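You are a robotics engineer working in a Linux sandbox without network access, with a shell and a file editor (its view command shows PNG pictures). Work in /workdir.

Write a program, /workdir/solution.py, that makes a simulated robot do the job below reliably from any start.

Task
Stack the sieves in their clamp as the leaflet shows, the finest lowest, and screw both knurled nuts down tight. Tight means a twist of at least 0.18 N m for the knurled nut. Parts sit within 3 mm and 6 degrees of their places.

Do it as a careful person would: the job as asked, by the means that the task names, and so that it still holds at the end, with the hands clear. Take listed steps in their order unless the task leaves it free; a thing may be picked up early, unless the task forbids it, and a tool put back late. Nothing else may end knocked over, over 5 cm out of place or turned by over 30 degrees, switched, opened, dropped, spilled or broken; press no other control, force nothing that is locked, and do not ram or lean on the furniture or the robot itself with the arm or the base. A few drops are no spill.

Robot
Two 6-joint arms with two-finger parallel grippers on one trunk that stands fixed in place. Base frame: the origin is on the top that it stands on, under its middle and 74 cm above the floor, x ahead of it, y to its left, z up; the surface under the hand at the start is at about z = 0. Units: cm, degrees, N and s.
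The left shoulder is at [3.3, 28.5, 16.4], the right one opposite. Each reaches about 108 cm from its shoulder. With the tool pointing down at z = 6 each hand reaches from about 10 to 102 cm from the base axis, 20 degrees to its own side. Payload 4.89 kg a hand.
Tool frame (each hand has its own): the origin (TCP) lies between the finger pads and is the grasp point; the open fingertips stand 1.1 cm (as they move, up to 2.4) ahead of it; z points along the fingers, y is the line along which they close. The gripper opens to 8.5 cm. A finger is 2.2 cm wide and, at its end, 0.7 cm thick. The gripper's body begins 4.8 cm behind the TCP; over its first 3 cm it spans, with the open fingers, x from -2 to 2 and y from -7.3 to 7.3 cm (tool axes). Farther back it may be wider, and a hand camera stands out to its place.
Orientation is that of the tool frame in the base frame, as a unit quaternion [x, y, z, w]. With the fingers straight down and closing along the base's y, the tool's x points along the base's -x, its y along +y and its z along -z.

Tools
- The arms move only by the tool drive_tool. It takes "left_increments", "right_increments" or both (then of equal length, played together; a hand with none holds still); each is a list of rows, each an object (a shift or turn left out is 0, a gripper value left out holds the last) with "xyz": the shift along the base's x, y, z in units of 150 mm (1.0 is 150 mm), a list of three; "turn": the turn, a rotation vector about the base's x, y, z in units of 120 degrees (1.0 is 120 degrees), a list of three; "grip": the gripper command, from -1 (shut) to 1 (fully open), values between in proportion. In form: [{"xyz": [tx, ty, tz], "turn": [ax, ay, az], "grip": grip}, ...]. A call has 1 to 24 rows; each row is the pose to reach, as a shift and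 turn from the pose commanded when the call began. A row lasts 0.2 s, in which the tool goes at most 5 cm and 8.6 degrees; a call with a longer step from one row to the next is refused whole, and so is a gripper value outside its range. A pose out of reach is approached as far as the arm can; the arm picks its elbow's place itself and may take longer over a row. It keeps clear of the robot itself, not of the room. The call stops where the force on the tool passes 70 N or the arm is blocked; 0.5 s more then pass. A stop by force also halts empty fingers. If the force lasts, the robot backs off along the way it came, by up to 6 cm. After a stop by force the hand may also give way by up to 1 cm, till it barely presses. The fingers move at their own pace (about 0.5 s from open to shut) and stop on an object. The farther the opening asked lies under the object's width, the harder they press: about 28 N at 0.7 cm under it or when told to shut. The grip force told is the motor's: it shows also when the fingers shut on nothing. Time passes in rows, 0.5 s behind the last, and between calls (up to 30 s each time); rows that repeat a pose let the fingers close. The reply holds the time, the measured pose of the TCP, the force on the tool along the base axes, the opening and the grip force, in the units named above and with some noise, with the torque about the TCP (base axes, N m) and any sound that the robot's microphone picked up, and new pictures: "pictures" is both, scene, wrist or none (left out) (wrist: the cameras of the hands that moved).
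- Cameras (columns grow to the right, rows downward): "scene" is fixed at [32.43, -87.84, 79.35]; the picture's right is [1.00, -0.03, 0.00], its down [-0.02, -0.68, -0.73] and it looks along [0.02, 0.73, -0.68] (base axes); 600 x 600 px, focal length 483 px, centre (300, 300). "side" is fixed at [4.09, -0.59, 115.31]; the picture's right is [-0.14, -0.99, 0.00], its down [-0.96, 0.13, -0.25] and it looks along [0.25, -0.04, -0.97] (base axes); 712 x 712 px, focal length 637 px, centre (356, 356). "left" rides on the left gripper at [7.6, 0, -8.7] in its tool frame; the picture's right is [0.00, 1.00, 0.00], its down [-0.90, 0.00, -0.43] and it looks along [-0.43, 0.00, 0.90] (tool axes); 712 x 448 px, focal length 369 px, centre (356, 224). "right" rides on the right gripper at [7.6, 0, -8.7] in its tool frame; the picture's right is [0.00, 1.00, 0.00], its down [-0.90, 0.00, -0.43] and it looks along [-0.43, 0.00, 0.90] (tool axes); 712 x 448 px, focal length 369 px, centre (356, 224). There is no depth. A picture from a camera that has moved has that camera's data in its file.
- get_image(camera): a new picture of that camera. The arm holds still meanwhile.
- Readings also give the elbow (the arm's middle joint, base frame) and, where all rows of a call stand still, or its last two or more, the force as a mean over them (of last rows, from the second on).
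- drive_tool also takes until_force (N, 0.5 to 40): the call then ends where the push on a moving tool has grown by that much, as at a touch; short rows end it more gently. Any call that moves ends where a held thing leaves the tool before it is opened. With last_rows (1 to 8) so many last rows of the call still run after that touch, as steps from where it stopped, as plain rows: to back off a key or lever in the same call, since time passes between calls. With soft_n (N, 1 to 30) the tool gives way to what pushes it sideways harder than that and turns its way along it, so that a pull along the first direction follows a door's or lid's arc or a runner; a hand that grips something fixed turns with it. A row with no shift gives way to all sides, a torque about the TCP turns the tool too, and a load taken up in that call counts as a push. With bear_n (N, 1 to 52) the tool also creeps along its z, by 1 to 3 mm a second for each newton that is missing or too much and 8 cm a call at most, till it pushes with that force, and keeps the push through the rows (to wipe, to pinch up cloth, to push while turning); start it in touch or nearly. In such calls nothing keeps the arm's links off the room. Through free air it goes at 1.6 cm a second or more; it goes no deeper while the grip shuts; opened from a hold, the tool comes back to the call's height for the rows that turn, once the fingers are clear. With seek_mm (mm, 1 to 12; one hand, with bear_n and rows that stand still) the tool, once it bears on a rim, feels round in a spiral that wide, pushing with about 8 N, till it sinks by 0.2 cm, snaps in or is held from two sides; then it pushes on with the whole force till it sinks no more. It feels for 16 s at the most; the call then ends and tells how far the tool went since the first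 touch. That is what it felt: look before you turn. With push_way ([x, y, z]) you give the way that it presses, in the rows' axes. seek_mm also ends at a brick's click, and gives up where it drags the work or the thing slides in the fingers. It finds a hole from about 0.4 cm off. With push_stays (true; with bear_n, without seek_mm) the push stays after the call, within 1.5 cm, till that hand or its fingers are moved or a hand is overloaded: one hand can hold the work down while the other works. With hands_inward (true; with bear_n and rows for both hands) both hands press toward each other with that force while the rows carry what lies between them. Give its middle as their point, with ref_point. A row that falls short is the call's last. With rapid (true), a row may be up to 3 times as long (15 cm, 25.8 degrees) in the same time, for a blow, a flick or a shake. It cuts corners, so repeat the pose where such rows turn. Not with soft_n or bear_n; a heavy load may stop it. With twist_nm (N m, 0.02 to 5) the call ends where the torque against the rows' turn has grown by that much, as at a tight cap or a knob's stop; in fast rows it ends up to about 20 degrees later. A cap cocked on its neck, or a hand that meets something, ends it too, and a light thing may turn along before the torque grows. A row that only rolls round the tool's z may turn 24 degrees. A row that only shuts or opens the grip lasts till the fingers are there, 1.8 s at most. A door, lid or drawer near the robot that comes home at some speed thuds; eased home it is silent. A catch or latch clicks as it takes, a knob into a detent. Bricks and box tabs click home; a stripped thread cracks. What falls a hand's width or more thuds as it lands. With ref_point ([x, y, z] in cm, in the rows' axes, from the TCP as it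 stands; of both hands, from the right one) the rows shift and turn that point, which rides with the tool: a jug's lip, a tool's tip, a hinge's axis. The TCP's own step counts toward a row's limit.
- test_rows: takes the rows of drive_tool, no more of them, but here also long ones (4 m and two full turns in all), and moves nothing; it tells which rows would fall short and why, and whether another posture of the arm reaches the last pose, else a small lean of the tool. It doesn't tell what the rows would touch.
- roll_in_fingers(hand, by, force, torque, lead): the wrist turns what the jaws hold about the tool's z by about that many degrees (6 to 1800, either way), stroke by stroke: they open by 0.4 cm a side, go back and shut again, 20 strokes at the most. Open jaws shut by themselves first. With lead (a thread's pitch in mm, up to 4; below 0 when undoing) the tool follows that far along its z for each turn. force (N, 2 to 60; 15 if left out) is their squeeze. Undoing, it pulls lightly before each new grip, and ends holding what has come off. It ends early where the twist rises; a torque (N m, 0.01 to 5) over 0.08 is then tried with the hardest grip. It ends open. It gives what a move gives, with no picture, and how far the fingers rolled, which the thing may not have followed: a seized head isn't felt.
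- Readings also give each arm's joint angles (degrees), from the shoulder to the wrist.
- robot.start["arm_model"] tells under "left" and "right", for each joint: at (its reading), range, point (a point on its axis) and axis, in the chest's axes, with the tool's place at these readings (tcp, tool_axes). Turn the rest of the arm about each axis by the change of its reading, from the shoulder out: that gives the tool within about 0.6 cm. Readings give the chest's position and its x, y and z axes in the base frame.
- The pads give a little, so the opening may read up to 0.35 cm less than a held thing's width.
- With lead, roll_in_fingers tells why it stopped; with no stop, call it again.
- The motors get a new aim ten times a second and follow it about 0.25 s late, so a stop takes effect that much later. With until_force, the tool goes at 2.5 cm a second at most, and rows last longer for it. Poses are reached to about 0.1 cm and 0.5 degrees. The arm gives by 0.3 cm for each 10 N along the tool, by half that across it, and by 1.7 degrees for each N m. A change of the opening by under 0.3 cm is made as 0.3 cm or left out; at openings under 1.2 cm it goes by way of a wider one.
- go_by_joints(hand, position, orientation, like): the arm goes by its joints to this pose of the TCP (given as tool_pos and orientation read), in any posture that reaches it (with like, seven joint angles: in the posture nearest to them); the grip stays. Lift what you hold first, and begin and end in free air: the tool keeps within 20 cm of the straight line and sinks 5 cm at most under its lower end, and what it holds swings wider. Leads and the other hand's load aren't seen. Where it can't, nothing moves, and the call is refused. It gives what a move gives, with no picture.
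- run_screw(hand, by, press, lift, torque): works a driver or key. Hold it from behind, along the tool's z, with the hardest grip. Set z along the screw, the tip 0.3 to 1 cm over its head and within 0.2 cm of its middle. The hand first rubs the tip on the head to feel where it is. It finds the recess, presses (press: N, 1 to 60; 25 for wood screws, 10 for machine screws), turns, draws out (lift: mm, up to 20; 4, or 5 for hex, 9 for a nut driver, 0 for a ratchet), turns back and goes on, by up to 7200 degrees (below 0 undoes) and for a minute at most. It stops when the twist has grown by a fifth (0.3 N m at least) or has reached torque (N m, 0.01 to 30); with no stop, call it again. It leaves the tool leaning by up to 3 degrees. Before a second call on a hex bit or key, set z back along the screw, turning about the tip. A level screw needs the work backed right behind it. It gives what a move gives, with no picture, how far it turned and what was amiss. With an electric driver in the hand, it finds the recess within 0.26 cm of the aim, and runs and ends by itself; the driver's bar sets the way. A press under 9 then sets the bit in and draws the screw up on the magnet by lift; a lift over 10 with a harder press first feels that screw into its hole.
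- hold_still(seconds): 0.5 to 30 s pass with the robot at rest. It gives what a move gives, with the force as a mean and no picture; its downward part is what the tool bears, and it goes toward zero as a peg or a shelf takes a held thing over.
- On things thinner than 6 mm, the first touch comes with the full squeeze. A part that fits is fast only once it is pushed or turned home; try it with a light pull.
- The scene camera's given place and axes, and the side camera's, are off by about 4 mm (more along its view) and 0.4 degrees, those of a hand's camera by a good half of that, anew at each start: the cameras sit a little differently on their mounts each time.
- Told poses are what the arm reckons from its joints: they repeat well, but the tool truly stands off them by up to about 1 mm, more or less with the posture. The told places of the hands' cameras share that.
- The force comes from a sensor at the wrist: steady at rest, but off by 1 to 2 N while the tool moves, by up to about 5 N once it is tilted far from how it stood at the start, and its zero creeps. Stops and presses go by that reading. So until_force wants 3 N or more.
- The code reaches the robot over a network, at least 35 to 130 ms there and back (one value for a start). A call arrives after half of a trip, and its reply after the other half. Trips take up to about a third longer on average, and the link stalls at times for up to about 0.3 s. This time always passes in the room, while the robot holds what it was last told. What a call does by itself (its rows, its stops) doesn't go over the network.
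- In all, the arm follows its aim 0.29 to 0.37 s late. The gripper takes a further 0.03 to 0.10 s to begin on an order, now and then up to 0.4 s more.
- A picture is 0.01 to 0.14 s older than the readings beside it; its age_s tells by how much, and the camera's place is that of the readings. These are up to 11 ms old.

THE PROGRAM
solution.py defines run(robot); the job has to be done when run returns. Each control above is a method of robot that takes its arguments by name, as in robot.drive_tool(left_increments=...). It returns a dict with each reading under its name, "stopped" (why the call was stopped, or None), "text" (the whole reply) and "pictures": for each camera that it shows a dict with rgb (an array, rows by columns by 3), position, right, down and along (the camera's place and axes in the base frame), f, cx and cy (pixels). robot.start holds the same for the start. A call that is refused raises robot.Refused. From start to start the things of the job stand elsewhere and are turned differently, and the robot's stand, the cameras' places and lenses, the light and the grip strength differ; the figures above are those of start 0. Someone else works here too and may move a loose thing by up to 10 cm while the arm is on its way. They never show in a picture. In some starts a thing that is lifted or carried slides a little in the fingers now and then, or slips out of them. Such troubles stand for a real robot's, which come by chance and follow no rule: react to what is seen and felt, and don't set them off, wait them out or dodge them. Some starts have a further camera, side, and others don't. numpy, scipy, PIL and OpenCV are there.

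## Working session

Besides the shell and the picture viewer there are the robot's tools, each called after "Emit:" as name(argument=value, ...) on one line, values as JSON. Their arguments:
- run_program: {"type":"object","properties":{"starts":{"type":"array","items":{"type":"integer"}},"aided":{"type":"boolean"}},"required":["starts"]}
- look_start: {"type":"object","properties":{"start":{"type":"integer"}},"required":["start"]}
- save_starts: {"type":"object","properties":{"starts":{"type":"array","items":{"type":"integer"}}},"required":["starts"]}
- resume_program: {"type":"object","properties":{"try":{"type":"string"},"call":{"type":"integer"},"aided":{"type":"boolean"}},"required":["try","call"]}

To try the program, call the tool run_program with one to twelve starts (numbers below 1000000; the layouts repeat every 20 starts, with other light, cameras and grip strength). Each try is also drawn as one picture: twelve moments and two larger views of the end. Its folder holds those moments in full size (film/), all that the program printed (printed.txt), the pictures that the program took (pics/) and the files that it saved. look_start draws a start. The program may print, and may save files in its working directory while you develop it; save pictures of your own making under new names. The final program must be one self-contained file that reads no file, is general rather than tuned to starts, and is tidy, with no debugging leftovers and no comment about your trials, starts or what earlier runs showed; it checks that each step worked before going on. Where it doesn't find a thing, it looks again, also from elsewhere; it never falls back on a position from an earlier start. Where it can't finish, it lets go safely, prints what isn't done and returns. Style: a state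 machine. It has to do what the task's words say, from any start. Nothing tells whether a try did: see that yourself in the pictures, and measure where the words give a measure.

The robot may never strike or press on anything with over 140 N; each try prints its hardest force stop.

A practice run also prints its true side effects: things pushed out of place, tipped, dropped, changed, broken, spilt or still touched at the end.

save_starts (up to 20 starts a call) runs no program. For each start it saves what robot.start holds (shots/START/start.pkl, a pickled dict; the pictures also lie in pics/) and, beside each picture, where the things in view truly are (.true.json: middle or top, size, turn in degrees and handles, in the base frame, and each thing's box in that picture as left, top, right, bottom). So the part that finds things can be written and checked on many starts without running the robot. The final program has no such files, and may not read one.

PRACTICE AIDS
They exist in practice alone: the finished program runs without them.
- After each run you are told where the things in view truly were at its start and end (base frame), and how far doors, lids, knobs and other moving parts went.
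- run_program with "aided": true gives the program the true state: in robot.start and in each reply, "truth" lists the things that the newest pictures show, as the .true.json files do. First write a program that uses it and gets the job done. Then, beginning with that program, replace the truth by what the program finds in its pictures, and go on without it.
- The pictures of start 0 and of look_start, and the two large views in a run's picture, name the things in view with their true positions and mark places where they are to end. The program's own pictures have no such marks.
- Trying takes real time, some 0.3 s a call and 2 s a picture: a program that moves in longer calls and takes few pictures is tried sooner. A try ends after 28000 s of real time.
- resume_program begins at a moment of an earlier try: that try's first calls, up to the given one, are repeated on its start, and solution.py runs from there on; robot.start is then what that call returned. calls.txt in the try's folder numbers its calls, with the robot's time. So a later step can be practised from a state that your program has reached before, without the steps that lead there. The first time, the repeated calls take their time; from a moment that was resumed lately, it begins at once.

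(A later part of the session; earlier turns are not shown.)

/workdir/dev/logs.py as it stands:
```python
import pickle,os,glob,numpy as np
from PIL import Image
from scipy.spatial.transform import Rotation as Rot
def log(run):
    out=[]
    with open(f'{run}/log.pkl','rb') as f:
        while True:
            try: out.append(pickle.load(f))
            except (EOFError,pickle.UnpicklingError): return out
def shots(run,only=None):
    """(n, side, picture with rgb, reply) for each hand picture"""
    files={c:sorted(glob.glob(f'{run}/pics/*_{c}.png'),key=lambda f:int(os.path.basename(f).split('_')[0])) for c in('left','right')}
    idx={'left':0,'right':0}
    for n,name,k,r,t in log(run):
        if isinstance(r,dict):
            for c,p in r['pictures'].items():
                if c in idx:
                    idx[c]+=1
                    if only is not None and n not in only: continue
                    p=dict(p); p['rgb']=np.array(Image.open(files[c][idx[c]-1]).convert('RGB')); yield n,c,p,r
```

Emit:
run_program(starts=[0,2,3,4], aided=true)

```text
start 0: the program ran to its end; ended at 227 s after 100 calls; force stops 0; side effects: none; picture: runs/009_start0/film.png
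truly, at the start (base frame, cm): sieve clamp middle [27.6, -8.9, 11.9], turned -93.0 degrees; collecting pan middle [17.1, 2.0, 1.3], turned -95.0 degrees; purple sieve middle [33.7, -36.5, 1.3], turned -120.0 degrees; blue sieve middle [24.0, 28.6, 1.3], turned -85.0 degrees; teal sieve middle [18.3, -46.0, 1.3], turned -78.0 degrees; green sieve middle [24.6, 17.1, 1.3], turned -99.0 degrees; yellow sieve middle [18.8, -24.6, 1.3], turned -112.0 degrees; orange sieve middle [37.8, 15.5, 1.3], turned -101.0 degrees; red sieve middle [18.0, -33.9, 1.3], turned -55.0 degrees; sieve lid middle [16.0, 12.1, 1.2], turned -116.0 degrees; clamp bar middle [43.8, -0.3, 0.7], turned -116.0 degrees; thick washer middle [23.3, 7.5, 0.5], turned -118.0 degrees; thick washer middle [44.1, -22.0, 0.5], turned -81.0 degrees; knurled nut middle [38.4, -20.8, 0.8], turned 178.0 degrees; knurled nut middle [44.5, -32.1, 0.8], turned 159.0 degrees; leaflet middle [64.8, -13.4, 13.3], turned -91.0 degrees
truly, at the end (base frame, cm): sieve clamp middle [27.6, -8.9, 11.9], turned -93.0 degrees; collecting pan middle [27.5, -8.9, 3.2], turned -98.0 degrees; purple sieve middle [27.5, -8.9, 5.2], turned -85.0 degrees; blue sieve middle [27.5, -8.9, 7.2], turned -95.0 degrees; teal sieve middle [18.3, -46.0, 1.3], turned -78.0 degrees; green sieve middle [24.6, 17.1, 1.3], turned -99.0 degrees; yellow sieve middle [18.8, -24.6, 1.3], turned -112.0 degrees; orange sieve middle [37.8, 15.5, 1.3], turned -101.0 degrees; red sieve middle [18.0, -33.9, 1.3], turned -55.0 degrees; sieve lid middle [16.0, 12.1, 1.2], turned -116.0 degrees; clamp bar middle [43.8, -0.3, 0.7], turned -116.0 degrees; thick washer middle [23.3, 7.5, 0.5], turned -118.0 degrees; thick washer middle [44.1, -22.0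, 0.5], turned -81.0 degrees; knurled nut middle [38.4, -20.8, 0.8], turned 178.0 degrees; knurled nut middle [44.5, -32.1, 0.8], turned 159.0 degrees
setback: the right hand fell short of its pose
setback: the right hand fell short of its pose
setback: the right hand fell short of its pose
setback: the right hand fell short of its pose
setback: the right hand fell short of its pose
setback: the right hand fell short of its pose
setback: the right hand fell short of its pose
setback: the right hand fell short of its pose
setback: the right hand fell short of its pose
stopped: the right hand fell short of its pose; not done: teal, green, yellow, orange, red, lid, bar, washer, washer, nut, nut
real 343 s, sim 227 s, 100 calls

start 2: the program ran to its end; ended at 438 s after 191 calls; force stops 0; side effects: none; picture: runs/009_start2/film.png
truly, at the start (base frame, cm): sieve clamp middle [24.6, -9.7, 11.9], turned -115.0 degrees; collecting pan middle [18.1, 6.9, 1.3], turned -89.0 degrees; purple sieve middle [44.3, -26.2, 1.3], turned -140.0 degrees; blue sieve middle [42.4, 17.6, 1.3], turned -99.0 degrees; teal sieve middle [37.8, -41.1, 1.3], turned -88.0 degrees; green sieve middle [19.4, 15.8, 1.3], turned -72.0 degrees; yellow sieve middle [18.3, -26.0, 1.3], turned -94.0 degrees; orange sieve middle [30.9, 14.8, 1.3], turned -99.0 degrees; red sieve middle [25.5, -35.8, 1.3], turned -64.0 degrees; sieve lid middle [20.1, 27.9, 1.2], turned -87.0 degrees; clamp bar middle [43.3, -3.3, 0.7], turned -125.0 degrees; thick washer middle [28.3, 5.3, 0.5], turned -82.0 degrees; thick washer middle [28.8, -27.4, 0.5], turned -101.0 degrees; knurled nut middle [42.7, -18.7, 0.8], turned 141.0 degrees; knurled nut middle [46.1, -36.8, 0.8], turned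 -168.0 degrees; leaflet middle [62.8, -16.3, 13.3], turned -87.0 degrees
truly, at the end (base frame, cm): sieve clamp middle [24.6, -9.7, 11.9], turned -115.0 degrees; collecting pan middle [24.6, -9.7, 3.2], turned -118.0 degrees; purple sieve middle [24.6, -9.7, 5.2], turned -114.0 degrees; blue sieve middle [24.6, -9.7, 7.2], turned -117.0 degrees; teal sieve middle [24.6, -9.7, 9.2], turned -114.0 degrees; green sieve middle [24.6, -9.7, 11.2], turned -116.0 degrees; yellow sieve middle [24.7, -9.8, 13.2], turned -115.0 degrees; orange sieve middle [24.7, -9.7, 15.2], turned -115.0 degrees; red sieve middle [24.7, -9.8, 17.2], turned -116.0 degrees; sieve lid middle [24.7, -9.8, 19.1], turned -101.0 degrees; clamp bar middle [24.6, -9.8, 21.1], turned -115.0 degrees; thick washer middle [28.3, 5.3, 0.5], turned -82.0 degrees; thick washer middle [28.8, -27.4, 0.5], turned -101.0 degrees; knurled nut middle [42.7, -18.7, 0.8], turned 141.0 degrees; knurled nut middle [46.1, -36.8, 0.8], turned -168.0 degrees
setback: the left arm has no free way
setback: the left arm has no free way
setback: the left arm has no free way
setback: the left arm has no free way
setback: the left arm has no free way
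setback: the left arm has no free way
setback: the left arm has no free way
setback: the left arm has no free way
setback: the left arm has no free way
stopped: the left arm has no free way; not done: washer, washer, nut, nut
real 677 s, sim 438 s, 191 calls

start 3: the program ran to its end; ended at 708 s after 209 calls; force stops 0; side effects: none; picture: runs/009_start3/film.png
truly, at the start (base frame, cm): sieve clamp middle [26.5, -14.5, 11.9], turned -126.0 degrees; collecting pan middle [21.4, 1.1, 1.3], turned -78.0 degrees; purple sieve middle [39.3, -39.7, 1.3], turned -96.0 degrees; blue sieve middle [36.1, 22.0, 1.3], turned -103.0 degrees; teal sieve middle [35.2, -52.8, 1.3], turned -68.0 degrees; green sieve middle [22.1, 13.5, 1.3], turned -102.0 degrees; yellow sieve middle [24.2, -30.7, 1.3], turned -68.0 degrees; orange sieve middle [35.1, 8.9, 1.3], turned -92.0 degrees; red sieve middle [29.7, -41.3, 1.3], turned -99.0 degrees; sieve lid middle [13.3, 19.6, 1.2], turned -129.0 degrees; clamp bar middle [43.2, 3.6, 0.7], turned -96.0 degrees; thick washer middle [29.0, -0.9, 0.5], turned -77.0 degrees; thick washer middle [35.3, -30.2, 0.5], turned -65.0 degrees; knurled nut middle [42.0, -29.2, 0.8], turned 177.0 degrees; knurled nut middle [52.3, -33.1, 0.8], turned -164.0 degrees; leaflet middle [61.9, -5.5, 13.3], turned -90.0 degrees
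truly, at the end (base frame, cm): sieve clamp middle [26.5, -14.5, 11.9], turned -126.0 degrees; collecting pan middle [26.5, -14.5, 3.2], turned -88.0 degrees; purple sieve middle [26.5, -14.5, 5.2], turned -125.0 degrees; blue sieve middle [26.6, -14.5, 7.2], turned -126.0 degrees; teal sieve middle [26.5, -14.5, 9.2], turned -124.0 degrees; green sieve middle [26.5, -14.5, 11.2], turned -124.0 degrees; yellow sieve middle [26.6, -14.6, 13.2], turned -124.0 degrees; orange sieve middle [26.6, -14.6, 15.2], turned -125.0 degrees; red sieve middle [26.6, -14.6, 17.2], turned -125.0 degrees; sieve lid middle [26.6, -14.6, 19.1], turned -160.0 degrees; clamp bar middle [26.5, -14.6, 21.1], turned -126.0 degrees; thick washer middle [30.6, -8.8, 22.3], turned -44.0 degrees; thick washer middle [22.5, -20.3, 22.3], turned -75.0 degrees; knurled nut middle [30.6, -8.8, 24.0], turned -130.0 degrees; knurled nut middle [22.4, -20.2, 23.6], turned 177.0 degrees; leaflet middle [61.9, -5.5, 13.3], turned -90.0 degrees
setback: the right arm was stopped: stopped in row 3 (right hand): the held thing left the tool; the commanded pose is now the measured one
EXIT guard
real 1554 s, sim 708 s, 209 calls

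start 4: the program ran to its end; ended at 738 s after 228 calls; force stops 0; side effects: none; picture: runs/009_start4/film.png
truly, at the start (base frame, cm): sieve clamp middle [24.5, 0.6, 11.9], turned -94.0 degrees; collecting pan middle [36.5, 8.3, 1.3], turned -86.0 degrees; purple sieve middle [39.7, -24.6, 1.3], turned -112.0 degrees; blue sieve middle [28.7, 33.7, 1.3], turned -111.0 degrees; teal sieve middle [37.0, -35.7, 1.3], turned -65.0 degrees; green sieve middle [12.6, 19.0, 1.3], turned -67.0 degrees; yellow sieve middle [24.1, -16.9, 1.3], turned -91.0 degrees; orange sieve middle [23.6, 23.8, 1.3], turned -102.0 degrees; red sieve middle [17.2, -27.8, 1.3], turned -86.0 degrees; sieve lid middle [14.8, 29.4, 1.2], turned -108.0 degrees; clamp bar middle [44.5, 14.3, 0.7], turned -83.0 degrees; thick washer middle [23.0, 16.1, 0.5], turned -109.0 degrees; thick washer middle [40.5, -7.3, 0.5], turned -118.0 degrees; knurled nut middle [47.5, -12.3, 0.8], turned -165.0 degrees; knurled nut middle [39.5, -16.8, 0.8], turned -168.0 degrees; leaflet middle [63.1, 3.6, 13.3], turned -89.0 degrees
truly, at the end (base frame, cm): sieve clamp middle [24.5, 0.6, 11.9], turned -93.0 degrees; collecting pan middle [24.5, 0.6, 3.2], turned -109.0 degrees; purple sieve middle [24.5, 0.6, 5.2], turned -93.0 degrees; blue sieve middle [24.5, 0.6, 7.2], turned -93.0 degrees; teal sieve middle [24.5, 0.6, 9.2], turned -93.0 degrees; green sieve middle [24.5, 0.6, 11.2], turned -96.0 degrees; yellow sieve middle [24.5, 0.6, 13.2], turned -94.0 degrees; orange sieve middle [24.5, 0.6, 15.2], turned -96.0 degrees; red sieve middle [24.5, 0.6, 17.2], turned -93.0 degrees; sieve lid middle [24.5, 0.6, 19.1], turned -78.0 degrees; clamp bar middle [24.5,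 0.6, 21.1], turned -93.0 degrees; thick washer middle [25.0, 7.6, 22.3], turned -75.0 degrees; thick washer middle [24.1, -6.4, 22.3], turned -78.0 degrees; knurled nut middle [24.9, 7.6, 24.0], turned -142.0 degrees; knurled nut middle [24.1, -6.4, 23.6], turned 173.0 degrees; leaflet middle [63.1, 3.6, 13.3], turned -89.0 degrees
EXIT guard
real 1686 s, sim 738 s, 228 calls
```

```bash
cd /workdir; cut -c1-190 runs/009_start3/trace.txt | grep -v "stop: stopped" | tail -150
```

```text
[41 110s] RELEASE blue 
[44 114s]    release (array([ 0.  , -0.  ,  0.04]), np.float64(0.4234580225990632), np.float64(0.8504672897196262))
[44 114s] APPROACH teal 
[46 122s] APPROACH teal 
[47 124s] GRASP teal right pick [ 35.17 -52.82   2.99  56.     0.  ] place 0.0 -0.6153847238344952 part [ 35.17 -52.82   0.  ] 201.0
[48 127s]    feel False dz 0.03 F [0.0, -0.3, 0.2]
[51 132s] CARRY teal 
[52 136s]    check_hold True [-0.07  0.    3.3 ] tilt -0.2 f0.95 a 145.0 w 5.47
[52 136s]    refit_clamp 0.05 [ 26.36 -14.52  -0.  ] a-125.6 tilt0.1 v0.82 f0.78
[52 136s] LOWER teal 
[53 139s]    check_hold True [ 0.11 -0.01  3.15] tilt 1.0 f0.77 a 145.0 w 5.47
[53 139s]    refit_clamp 0.05 [ 26.38 -14.47   0.  ] a-125.0 tilt0.0 v0.50 f0.65
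[54 142s]    feel True dz 0.63 F [0.0, -0.2, 0.2]
[54 142s] RELEASE teal 
[57 147s]    release (array([ 0.16, -0.05, -0.04]), np.float64(0.4062715059433816), np.float64(0.7570093457943925))
[57 147s] APPROACH green 
[58 151s] GRASP green right pick [22.03 13.48  2.99 37.    0.  ] place 0.0 14.967573486737038 part [22.03 13.48  0.  ] 167.0
[59 154s]    feel False dz -0.02 F [0.0, -0.6, 0.5]
[62 158s] CARRY green 
[63 162s]    check_hold False [ 0.06 -0.01  2.99] tilt -0.1 f0.87 a 130.0 w 5.6
[63 162s]    refit_clamp 0.04 [ 26.4  -14.46   0.  ] a-125.5 tilt0.1 v0.74 f0.83
[63 162s] LOWER green 
[64 165s]    check_hold False [0.05 0.01 2.99] tilt -0.1 f0.87 a 130.0 w 5.6
[64 165s]    refit_clamp 0.01 [ 26.39 -14.51   0.  ] a-125.5 tilt0.1 v0.52 f0.88
[65 168s]    feel True dz 0.52 F [-0.2, -0.3, 0.9]
[65 168s] RELEASE green 
[68 172s]    release (array([ 0.05, -0.02, -0.03]), np.float64(0.5376011908095739), np.float64(0.7383177570093458))
[68 172s] APPROACH yellow 
[69 176s] GRASP yellow right pick [ 24.44 -30.49   3.14  25.   -15.  ] place None None part [ 24.18 -30.61   0.  ] None
[70 181s]    feel False dz -0.03 F [-0.4, -0.2, 1.2]
[73 184s] SET_ASIDE yellow 
[74 186s]    check_hold False [-0.54  0.01  3.11] tilt -15.0 f0.61 a None w 5.6
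[76 192s]    feel True dz 0.41 F [-0.4, 0.5, 1.2]
[78 194s] APPROACH yellow 
[79 196s] APPROACH yellow 
[80 199s] GRASP yellow right pick [ 38.03 -21.98   2.99  56.     0.  ] place 0.0 -0.5114909461702979 part [ 38.03 -21.98   0.  ] 201.0
[81 202s]    feel False dz -0.05 F [0.2, 0.0, 0.0]
[84 206s] CARRY yellow 
[85 210s]    check_hold True [-0.03 -0.01  3.7 ] tilt 0.4 f0.82 a 145.0 w 5.47
[85 210s]    refit_clamp 0.02 [ 26.4  -14.44  -0.  ] a-125.5 tilt0.1 v0.80 f0.90
[85 210s] LOWER yellow 
[86 212s]    check_hold False [-0.04 -0.01  3.7 ] tilt 0.4 f0.82 a 145.0 w 5.47
[86 212s]    refit_clamp 0.08 [ 26.35 -14.41  -0.  ] a-125.6 tilt0.1 v0.61 f0.61
[87 216s]    feel True dz 0.45 F [0.4, -0.2, 0.5]
[87 216s] RELEASE yellow 
[90 220s]    release (array([ 0.04, -0.  , -0.02]), np.float64(0.9909531594090478), np.float64(0.8317757009345794))
[90 220s] APPROACH orange 
[91 224s] GRASP orange right pick [35.04  8.84  2.99 37.    0.  ] place 0.0 4.423406190297939 part [35.04  8.84  0.  ] 177.0
[92 227s]    feel False dz -0.03 F [-0.2, -0.4, 0.4]
[95 232s] CARRY orange 
[96 235s]    check_hold False [-0.03 -0.01  2.98] tilt 0.0 f0.84 a 140.0 w 5.56
[96 235s]    refit_clamp 0.09 [ 26.37 -14.49  -0.  ] a-125.7 tilt0.1 v0.79 f0.82
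[96 235s] LOWER orange 
[97 237s]    check_hold False [-0.03 -0.    2.98] tilt 0.0 f0.84 a 140.0 w 5.56
[97 237s]    refit_clamp 0.05 [ 26.33 -14.49  -0.  ] a-125.5 tilt0.1 v0.66 f0.74
[98 241s]    feel True dz 0.47 F [0.1, 0.0, 1.1]
[98 241s] RELEASE orange 
[101 245s]    release (array([ 0.02, -0.02, -0.04]), np.float64(0.5873540330579687), np.float64(0.8691588785046729))
[101 245s] APPROACH red 
[102 249s] GRASP red right pick [ 29.9  -41.43   3.14 325.   -15.  ] place None None part [ 29.67 -41.27   0.  ] 171.0
[103 254s]    feel False dz -0.03 F [0.0, 0.0, 0.2]
[106 258s] SETBACK the right arm was stopped: stopped in row 3 (right hand): the held thing left the tool; the commanded pose is now the measured one
[106 258s] RECOVER red 
[109 262s] SURVEY red 
[114 276s]    take_stock missing [] washer:1.98 washer:1.92 lid:1.64 nut:1.59 bar:1.58 red:1.22 nut:0.75
[114 276s] APPROACH red 
[117 286s] GRASP red left pick [ 30.29 -40.94   2.99  30.     0.  ] place 0.0 -0.47689357383541164 part [ 30.29 -40.94   0.  ] 175.0
[118 290s]    feel False dz -0.03 F [0.5, 0.5, 0.5]
[121 295s] CARRY red 
[123 301s]    check_hold False [0.07 0.03 2.98] tilt 0.3 f0.85 a 146.0 w 5.47
[123 301s]    refit_clamp 0.18 [ 26.53 -14.48   0.  ] a-125.5 tilt0.1 v0.80 f0.86
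[123 301s] LOWER red 
[124 303s]    check_hold True [0.15 0.01 2.86] tilt 0.4 f0.89 a 146.0 w 5.47
[124 303s]    refit_clamp 0.03 [ 26.5  -14.48  -0.  ] a-125.3 tilt0.1 v0.76 f0.81
[125 307s]    feel True dz 0.57 F [-0.3, -0.7, 1.1]
[125 307s] RELEASE red 
[128 311s]    release (array([ 0.1 , -0.03, -0.03]), np.float64(0.6499270106435113), np.float64(0.8317757009345794))
[128 311s] APPROACH lid 
[129 316s] GRASP lid left pick [ 13.62  19.44   3.84 330.   -15.  ] place None None part [13.29 19.64  0.  ] None
[130 320s]    feel False dz 0.01 F [-0.1, -0.5, 0.5]
[133 324s] SET_ASIDE lid 
[134 326s]    check_hold False [-0.61 -0.    3.81] tilt -15.0 f0.63 a None w 2.36
[136 332s]    feel True dz 0.41 F [-0.1, 0.2, 0.7]
[138 334s] APPROACH lid 
[139 336s] GRASP lid left pick [ 38.01  22.01   3.7  330.     0.  ] place 0.0 -60.33369634985198 part [38.01 22.01  0.  ] None
[140 339s]    feel False dz 0.01 F [0.3, -0.1, 1.3]
[143 343s] CARRY lid 
[144 347s]    check_hold False [-0.04 -0.    3.71] tilt -0.3 f0.94 a None w 2.36
[144 347s]    refit_clamp 0.02 [ 26.49 -14.49  -0.  ] a-125.4 tilt0.1 v1.00 f0.88
[144 347s] LOWER lid 
[145 349s]    check_hold False [-0.04 -0.    3.71] tilt -0.3 f0.94 a None w 2.36
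[145 349s]    refit_clamp 0.03 [ 26.56 -14.54  -0.  ] a-125.6 tilt0.2 v0.84 f0.72
[146 353s]    feel True dz 0.49 F [0.6, 0.4, 1.2]
[146 353s] RELEASE lid 
[149 357s]    release (array([ 0.07, -0.01, -0.06]), np.float64(1.36178377495397), np.float64(0.9473684210526315))
[149 357s] APPROACH bar 
[151 365s] GRASP bar right pick [43.21  3.58  2.69 84.19  0.  ] place 0.0 54.36618702139934 part [43.21  3.58  0.  ] 84.19330641387428
[152 369s]    feel False dz 0.00 F [0.2, -0.7, 0.2]
[155 373s] CARRY bar 
[156 376s]    check_hold False [-0.01  0.01  2.69] tilt 0.2 f0.61 a 0.0 w 2.59
[156 376s]    refit_clamp 0.13 [ 26.46 -14.59  -0.  ] a-126.0 tilt0.1 v0.38 f0.75
[156 376s] THREAD bar 
[159 384s]    feel True dz 0.48 F [-0.7, -0.4, 2.2]
[159 384s] RELEASE bar 
[162 388s]    release (array([-0.06, -0.01,  0.22]), np.float64(1.0657624202184957), np.float64(0.84375))
[162 388s] APPROACH washer 
[163 392s] GRASP washer right pick [ 35.2  -30.19   2.66  35.     0.  ] place 7.0 24.008966356733183 part [ 35.2  -30.19   0.  ] None
[164 395s]    feel False dz -0.02 F [0.3, 0.2, 0.3]
[167 399s] CARRY washer 
[168 402s]    check_hold False [-0.01  0.01  2.67] tilt -0.3 f1.00 a None w 2.16
[168 402s]    refit_clamp 0.11 [ 26.33 -14.6    0.  ] a-125.6 tilt0.2 v0.67 f0.71
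[168 402s] THREAD washer 
[168 402s]    stud [0. 0. 0.]
[170 408s]    feel True dz 0.49 F [0.5, -0.4, 0.7]
[170 408s] RELEASE washer 
[173 412s]    release (array([ 0.04, -0.03, -0.07]), np.float64(0.9015904337957118), np.float64(0.9464285714285714))
[173 412s] APPROACH washer 
[175 419s] GRASP washer left pick [ 29.04  -0.86   2.66 275.     0.  ] place -7.0 -50.63573177135862 part [29.04 -0.86  0.  ] None
[176 422s]    feel False dz 0.05 F [0.2, -0.5, 0.4]
[179 426s] CARRY washer 
[180 430s]    check_hold False [ 0.01 -0.01  2.63] tilt -0.2 f0.93 a None w 2.16
[180 430s]    refit_clamp 0.19 [ 26.51 -14.52  -0.  ] a-125.9 tilt0.1 v0.96 f0.86
[180 430s] THREAD washer 
[180 430s]    stud [-0.02  0.02  0.  ]
[182 435s]    feel True dz 0.52 F [-0.5, 0.0, 1.1]
[182 435s] RELEASE washer 
[185 439s]    release (array([0.  , 0.05, 0.05]), np.float64(0.39493888765117513), np.float64(0.9642857142857143))
[185 439s] APPROACH nut 
[187 447s] GRASP nut right pick [ 52.21 -33.06   2.72  20.     0.  ] place 7.0 24.14408218250786 part [ 52.21 -33.06   0.  ] None
[188 451s]    feel False dz 0.02 F [0.0, -0.2, -0.7]
[191 454s] CARRY nut 
[192 458s]    check_hold False [-0.02  0.02  2.75] tilt -0.2 f0.92 a None w 2.88
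[192 458s]    refit_clamp 0.11 [ 26.43 -14.42  -0.  ] a-125.5 tilt0.1 v0.66 f0.77
[192 458s] THREAD nut 
[192 458s]    stud [0. 0. 0.]
[194 462s]    feel True dz 0.43 F [-0.1, -0.5, 0.4]
[194 462s] SCREW nut 
[197 622s]    stop: the twist at the wrist rose to the torque asked for
[197 622s] RELEASE nut 
[200 626s]    release (array([-0.11, -0.1 , -0.04]), np.float64(0.36499259837917974), np.float64(0.765625))
[200 626s] APPROACH nut 
[201 629s] GRASP nut right pick [ 41.85 -29.14   2.72  10.     0.  ] place -7.0 34.493501723210855 part [ 41.85 -29.14   0.  ] None
[202 632s]    feel False dz 0.01 F [0.6, 0.2, 0.0]
[205 637s] CARRY nut 
[206 641s]    check_hold False [-0.02  0.    2.72] tilt 0.1 f0.92 a None w 2.81
[206 641s]    refit_clamp 0.20 [ 26.35 -14.58  -0.  ] a-125.6 tilt0.3 v0.61 f0.87
[206 641s] THREAD nut 
[206 641s]    stud [0. 0. 0.]
[208 644s]    feel True dz 0.51 F [-0.2, 0.0, -1.0]
[208 644s] SCREW nut 
```

```bash
cd /workdir; tail -32 runs/009_start0/trace.txt | head -12 | cut -c1-200; python - <<'E'
exec(open('dev/env.py').read())
L=log('runs/009_start0')
for n,name,k,r,t in L[66:78]:
    rows=k.get('right_increments')
    print(n,name,len(rows or []),rows and rows[-1],r['right_tool_pos'],r['right_joint angles'],r['text'][:200])
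E
```

```text
[69 173s]    feel False dz 5.11 F [-1.2, -1.9, 0.5]
[70 174s] SETBACK the right hand fell short of its pose
[70 174s] RECOVER teal 
[72 177s] APPROACH teal 
[73 180s] GRASP teal right pick [ 18.86 -45.85   3.11  15.   -35.  ] place None None part [ 18.26 -46.01   0.  ] None
[74 182s]    feel False dz 5.16 F [-1.3, -1.4, -0.1]
[75 183s] SETBACK the right hand fell short of its pose
[75 183s] RECOVER teal 
[77 186s] APPROACH teal 
[78 189s] GRASP teal right pick [ 18.87 -45.83   3.11  15.   -35.  ] place None None part [ 18.27 -46.     0.  ] None
[79 191s]    feel False dz 5.07 F [-1.2, -2.3, 0.1]
[80 192s] SETBACK the right hand fell short of its pose
66 drive_tool 6 {'xyz': [0.0, 0.0, 1.4793333333333334], 'turn': [-0.001200162636394741, -0.0003209640706620282, 9.87324613834493e-10]} [18.88, -45.83, 30.38] [-31.3, -36.7, 0.0, 120.7, 58.2, 114.3, -40.4] time_s: 167.5
left_tool_pos: [45.99, 55.0, 36.93]
left_orientation: [0.002, 1.0, 0.002, 0.002]
left_wrist_force: [0.2, -0.3, 0.2]
left_moment: [0.05, 0.01, -0.02]
left_grip_width: 8.52
left_grip_force
67 drive_tool 0 None [18.88, -45.84, 30.38] [-31.3, -36.7, 0.0, 120.7, 58.2, 114.4, -40.3] time_s: 168.6
left_tool_pos: [45.99, 55.0, 36.92]
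left_orientation: [0.002, 1.0, 0.002, 0.002]
left_wrist_force: [0.4, -0.3, -0.1]
left_moment: [0.05, 0.03, -0.01]
left_grip_width: 8.52
left_grip_forc
68 drive_tool 7 {'xyz': [-0.0011020313496061362, -0.00013858176437366864, -1.4843867542489375], 'turn': [0.00033055425253922943, 0.0012128437309145736, 0.002325661192399638], 'grip': 0.6470588235294117} [18.78, -45.83, 8.22] [-31.4, -26.5, 0.0, 150.7, 98.5, 114.4, -40.8] time_s: 171.4
left_tool_pos: [45.99, 55.0, 36.93]
left_orientation: [0.002, 1.0, 0.002, 0.002]
left_wrist_force: [0.4, -0.3, 0.1]
left_mean force: [0.2, -0.31, 0.2]
left_moment: [0.05, 0.03, -0.01]
le
69 drive_tool 13 {'xyz': [0.004665704848849117, -0.001019850629727633, -0.34038675424893755], 'turn': [-0.0005235418410605441, 0.0010999655044476161, -0.0003836599796577826]} [18.79, -45.83, 8.22] [-31.4, -26.5, 0.0, 150.7, 98.5, 114.4, -40.8] time_s: 173.3
left_tool_pos: [45.99, 55.0, 36.93]
left_orientation: [0.002, 1.0, 0.002, 0.002]
left_wrist_force: [0.2, -0.6, 0.2]
left_moment: [0.1, 0.01, -0.01]
left_grip_width: 8.52
left_grip_force:
70 drive_tool 3 {'xyz': [0.003858693780689511, 2.7400120477238942e-05, -0.34038675424893755], 'turn': [-0.0014264162069235811, 0.0009811451258427064, -9.900604526906978e-05]} [18.79, -45.83, 8.22] [-31.4, -26.5, 0.0, 150.7, 98.5, 114.4, -40.8] time_s: 174.2
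left_tool_pos: [45.99, 55.0, 36.93]
left_orientation: [0.002, 1.0, 0.002, 0.002]
left_wrist_force: [0.1, -0.6, 0.0]
left_moment: [0.1, 0.0, -0.01]
left_grip_width: 8.52
left_grip_force: 
71 drive_tool 6 {'xyz': [0.0, 0.0, 1.4786666666666666], 'turn': [-0.0010855442236371569, -0.00029047377697071484, 7.296694884342318e-10]} [18.79, -45.83, 30.4] [-31.0, -36.9, 0.0, 120.8, 58.2, 114.6, -40.3] time_s: 176.1
left_tool_pos: [45.99, 55.0, 36.93]
left_orientation: [0.002, 1.0, 0.002, 0.002]
left_wrist_force: [0.1, 0.0, 0.2]
left_moment: [0.01, 0.0, -0.01]
left_grip_width: 8.52
left_grip_force: 
72 drive_tool 0 None [18.8, -45.84, 30.39] [-31.0, -36.8, 0.0, 120.8, 58.2, 114.6, -40.2] time_s: 177.2
left_tool_pos: [45.99, 55.01, 36.92]
left_orientation: [0.002, 1.0, -0.003, 0.002]
left_wrist_force: [0.3, -0.2, 0.1]
left_moment: [0.05, 0.03, -0.01]
left_grip_width: 8.52
left_grip_for
73 drive_tool 7 {'xyz': [0.003332371515515812, -0.0003531839630606252, -1.4850534209156043], 'turn': [0.0027457369219503042, -0.0005964903386429037, -0.0003788547401460241], 'grip': 0.6470588235294117} [18.84, -45.89, 8.27] [-31.4, -26.3, 0.0, 150.6, 98.5, 114.4, -40.8] time_s: 180.1
left_tool_pos: [45.99, 55.01, 36.92]
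left_orientation: [0.002, 1.0, -0.003, 0.002]
left_wrist_force: [0.3, -0.2, 0.2]
left_mean force: [0.28, -0.17, 0.2]
left_moment: [0.04, 0.03, 0.0]
l
74 drive_tool 13 {'xyz': [0.0016173166156162229, 0.0025300460659465783, -0.3437200875822708], 'turn': [-0.0014264162069235811, 0.0009811451258427064, -9.900604526906978e-05]} [18.84, -45.89, 8.27] [-31.4, -26.3, 0.0, 150.6, 98.5, 114.4, -40.9] time_s: 182.0
left_tool_pos: [45.99, 55.01, 36.92]
left_orientation: [0.002, 1.0, -0.003, 0.002]
left_wrist_force: [0.0, -0.1, 0.4]
left_moment: [0.04, -0.01, 0.0]
left_grip_width: 8.52
left_grip_forc
75 drive_tool 3 {'xyz': [0.0011213543412895413, 0.0028050136950270145, -0.3437200875822708], 'turn': [-0.001710870913586803, 0.0009435496952475829, -0.0010017347740746492]} [18.84, -45.89, 8.27] [-31.4, -26.3, 0.0, 150.6, 98.5, 114.4, -40.9] time_s: 182.9
left_tool_pos: [45.99, 55.01, 36.92]
left_orientation: [0.002, 1.0, -0.003, 0.002]
left_wrist_force: [0.5, -0.2, 0.0]
left_moment: [0.04, 0.05, -0.01]
left_grip_width: 8.52
left_grip_for
76 drive_tool 6 {'xyz': [0.0, 0.0, 1.4753333333333336], 'turn': [-0.0013584868845095076, -0.0003660612852434344, 1.4319810955113435e-09]} [18.82, -45.86, 30.28] [-31.4, -36.9, 0.0, 120.9, 58.3, 114.4, -40.9] time_s: 184.8
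left_tool_pos: [45.99, 55.01, 36.92]
left_orientation: [0.002, 1.0, -0.003, 0.002]
left_wrist_force: [0.3, -0.1, 0.5]
left_moment: [0.03, 0.03, 0.0]
left_grip_width: 8.52
left_grip_force
77 drive_tool 0 None [18.82, -45.86, 30.28] [-31.4, -36.8, 0.0, 120.9, 58.3, 114.4, -40.8] time_s: 185.9
left_tool_pos: [45.99, 55.0, 36.92]
left_orientation: [0.002, 1.0, 0.002, 0.002]
left_wrist_force: [0.2, -0.2, 0.4]
left_moment: [0.03, 0.01, -0.01]
left_grip_width: 8.52
left_grip_force
```

```bash
cd /workdir; python - <<'E'
exec(open('dev/env.py').read())
L=log('runs/009_start0')
for n,name,k,r,t in L:
    tx=[l for l in r['text'].split('\n') if not l.startswith(('left_','right_','time_s','chest'))]
    if tx and n>40 and n<56: print(n,r['right_tool_pos'],r['right_joint angles'],[x[:400] for x in tx])
print(L[69][3].keys())
L=log('runs/009_start3')
for n,name,k,r,t in L:
    tx=[l for l in r['text'].split('\n') if not l.startswith(('left_','right_','time_s','chest'))]
    if n in (105,106,107,195,196,197,209): print(n,round(t),r['time_s'],r['right_tool_pos'],r['right_grip_width'],[x[:400] for x in tx])
E
tail -5 runs/009_start2/trace.txt; grep -n -B12 -m1 "no free way" runs/009_start2/trace.txt; cat runs/009_start4/trace.txt | grep -E "SETBACK|SEARCH|True \[|SURVEY|take_stock|seek|release|stud"
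```

```text
41 [46.01, -55.0, 37.02] [-36.5, -12.7, 0.0, 97.9, 85.7, 90.2, -36.5] ["left joints allow a turn about the tool's z of: [180.0, -160.0]", "stopped in row 15 (left hand): the force on the tool changed by as much as was asked; the commanded pose now lies on the row's line, as far along as the tool got"]
42 [46.01, -55.0, 37.02] [-36.5, -12.7, 0.0, 97.9, 85.7, 90.2, -36.5] ["left joints allow a turn about the tool's z of: [180.0, -160.0]"]
43 [46.02, -54.99, 37.02] [-36.5, -12.7, 0.0, 97.9, 85.7, 90.2, -36.5] ["left joints allow a turn about the tool's z of: [180.0, -160.0]"]
44 [46.01, -55.0, 37.02] [-36.5, -12.7, 0.0, 97.9, 85.7, 90.2, -36.5] ["left joints allow a turn about the tool's z of: [140.0, -200.0]"]
45 [46.01, -55.0, 37.02] [-36.5, -12.7, 0.0, 97.9, 85.7, 90.2, -36.5] ["left joints allow a turn about the tool's z of: [140.0, -200.0]"]
46 [46.01, -55.0, 37.02] [-36.5, -12.7, 0.0, 97.9, 85.7, 90.2, -36.5] ["left joints allow a turn about the tool's z of: [140.0, -200.0]"]
47 [46.01, -55.0, 37.02] [-36.5, -12.7, 0.0, 97.9, 85.7, 90.2, -36.5] ["left joints allow a turn about the tool's z of: [140.0, -200.0]"]
48 [46.01, -54.99, 37.02] [-36.5, -12.7, 0.0, 97.9, 85.7, 90.2, -36.5] ["left joints allow a turn about the tool's z of: [140.0, -200.0]"]
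49 [46.01, -55.0, 37.02] [-36.5, -12.7, 0.0, 97.9, 85.7, 90.2, -36.5] ["left joints allow a turn about the tool's z of: [180.0, -160.0]"]
50 [46.01, -55.0, 37.02] [-36.5, -12.7, 0.0, 97.9, 85.7, 90.2, -36.5] ["left joints allow a turn about the tool's z of: [180.0, -160.0]"]
51 [46.01, -55.0, 37.02] [-36.5, -12.7, 0.0, 97.9, 85.7, 90.2, -36.5] ["left joints allow a turn about the tool's z of: [180.0, -160.0]", "stopped in row 11 (left hand): the force on the tool changed by as much as was asked; the commanded pose now lies on the row's line, as far along as the tool got"]
52 [46.01, -55.0, 37.02] [-36.5, -12.7, 0.0, 97.9, 85.7, 90.2, -36.5] ["left joints allow a turn about the tool's z of: [190.0, -160.0]", 'the left tool went since the first touch: [-0.35, 0.05, -0.35]']
53 [46.01, -54.99, 37.02] [-36.5, -12.7, 0.0, 97.9, 85.7, 90.2, -36.5] ["left joints allow a turn about the tool's z of: [190.0, -160.0]", "stopped in row 3 (left hand): the force on the tool changed by as much as was asked; the commanded pose now lies on the row's line, as far along as the tool got"]
54 [46.01, -55.0, 37.02] [-36.5, -12.7, 0.0, 97.9, 85.7, 90.2, -36.5] ["left joints allow a turn about the tool's z of: [190.0, -160.0]"]
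55 [46.01, -55.0, 37.02] [-36.5, -12.7, 0.0, 97.9, 85.7, 90.2, -36.5] ["left joints allow a turn about the tool's z of: [190.0, -160.0]"]
dict_keys(['stopped', 'text', 'time_s', 'left_tool_pos', 'left_orientation', 'left_wrist_force', 'left_moment', 'left_grip_width', 'left_grip_force', 'left_joint angles', 'left_elbow', 'right_tool_pos', 'right_orientation', 'right_wrist_force', 'right_moment', 'right_grip_width', 'right_grip_force', 'right_joint angles', 'right_elbow', 'right hand out of reach, approached as far as the arm can', "right joints allow a turn about the tool's z of", 'chest position', 'chest axes', 'truth', 'pictures'])
105 381 256.1 [29.92, -41.48, 3.19] 5.6 ["right joints allow a turn about the tool's z of: [170.0, -170.0]"]
106 383 257.5 [29.9, -41.39, 8.13] 4.55 ["right joints allow a turn about the tool's z of: [170.0, -170.0]", 'stopped in row 3 (right hand): the held thing left the tool; the commanded pose is now the measured one']
107 385 258.9 [29.91, -41.4, 8.12] 7.07 ["right joints allow a turn about the tool's z of: [170.0, -170.0]"]
195 939 526.1 [22.39, -20.2, 25.9] 4.36 ['fingers rolled: 1050.0', 'strokes: 7']
196 1164 588.1 [22.4, -20.17, 25.62] 4.36 ['fingers rolled: 900.0', 'strokes: 6']
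197 1268 621.8 [22.37, -20.23, 25.54] 4.25 ['fingers rolled: 200.0', 'strokes: 4', 'stopped: the twist at the wrist rose to the torque asked for']
209 1555 708.2 [30.54, -8.87, 26.01] 4.25 ['fingers rolled: 1050.0', 'strokes: 7']
[189 435s] APPROACH washer 
[189 435s] SETBACK the left arm has no free way
[189 435s] RECOVER washer 
[191 438s] APPROACH washer 
[191 438s] SETBACK the left arm has no free way
165-[170 402s]    stop: stopped in row 2 (right hand): it sank and bears again, or is held from two sides; the com
166-[170 402s]    seek time_s: 401.5
167-left_tool_pos: [46.02, 54.98, 36.97]
168-left_orientation: [0.001, 1.0, -0.001, 0.003]
169-left_wrist_force: [0.3, -0.4, -0.7]
170-left_mean force: [0.48, -0.54, -0.85]
171-left_moment: [0.04, 0.02, -0.
172-[171 403s]    stop: stopped in row 3 (right hand): the force on the tool changed by as much as was asked; the 
173-[171 403s]    feel True dz 0.46 F [0.0, 1.1, -1.5]
174-[171 403s] RELEASE bar 
175-[174 407s]    release (array([-0.06, -0.07,  0.25]), np.float64(1.650051401835405), np.float64(0.828125))
176-[174 407s] APPROACH washer 
177:[175 410s] SETBACK the left arm has no free way
[2 2s] SURVEY pan 
[7 19s]    take_stock missing [] washer:2.41 nut:2.04 nut:1.83 washer:1.70 pan:1.60 orange:1.56 yellow:1.51 purple:1.38 blue:1.30 red:1.26 bar:1.25 lid:1.19 green:1.17 teal:0.83
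[19 49s]    release (array([ 0.06, -0.01, -0.1 ]), np.float64(0.24956070511464284), np.float64(0.6993865030674846))
[32 80s]    release (array([-0.06,  0.05,  0.08]), np.float64(0.6509555997972982), np.float64(0.8518518518518519))
[49 119s]    check_hold True [0.12 0.01 3.43] tilt 0.0 f0.99 a 145.0 w 5.49
[50 122s]    check_hold True [0.27 0.02 3.7 ] tilt 1.2 f0.89 a 145.0 w 5.49
[54 129s]    release (array([ 0.07, -0.01,  0.11]), np.float64(0.6470575704002828), np.float64(0.897196261682243))
[62 150s]    check_hold True [-0.04  0.02  3.62] tilt -0.1 f0.89 a 145.0 w 5.49
[63 152s]    check_hold True [0.22 0.01 3.67] tilt 1.9 f0.78 a 145.0 w 5.49
[67 160s]    release (array([0.11, 0.12, 0.06]), np.float64(0.4828929242981543), np.float64(0.719626168224299))
[89 211s]    release (array([-0.04,  0.05,  0.05]), np.float64(0.5525042891125962), np.float64(0.7476635514018691))
[101 239s]    release (array([0.05, 0.01, 0.09]), np.float64(1.1019002682126813), np.float64(0.822429906542056))
[124 290s]    release (array([0.02, 0.02, 0.03]), np.float64(0.2145692705513151), np.float64(0.7685185185185185))
[146 339s]    release (array([-0.  , -0.  ,  0.01]), np.float64(0.2716474602141838), np.float64(0.6915887850467289))
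[168 388s]    release (array([0.03, 0.05, 0.01]), np.float64(0.709786933647175), np.float64(0.9270833333333334))
[180 413s]    release (array([0.02, 0.06, 0.18]), np.float64(0.7709666326821523), np.float64(0.8984375))
[186 429s]    check_hold True [0.05 0.01 2.17] tilt -1.4 f0.95 a None w 2.07
[186 429s]    stud [ 0.02 -0.03  0.  ]
[189 438s]    seek time_s: 437.9
[193 443s]    release (array([-0.05,  0.09,  0.07]), np.float64(0.4163585202845152), np.float64(0.8928571428571429))
[200 461s]    stud [0. 0. 0.]
[205 471s]    release (array([0.  , 0.03, 0.01]), np.float64(0.43841625415450475), np.float64(0.8571428571428571))
[211 486s]    stud [0. 0. 0.]
[219 654s]    release (array([-0.1 , -0.17, -0.05]), np.float64(0.23223421967429003), np.float64(0.75))
[225 669s]    stud [0. 0. 0.]
```

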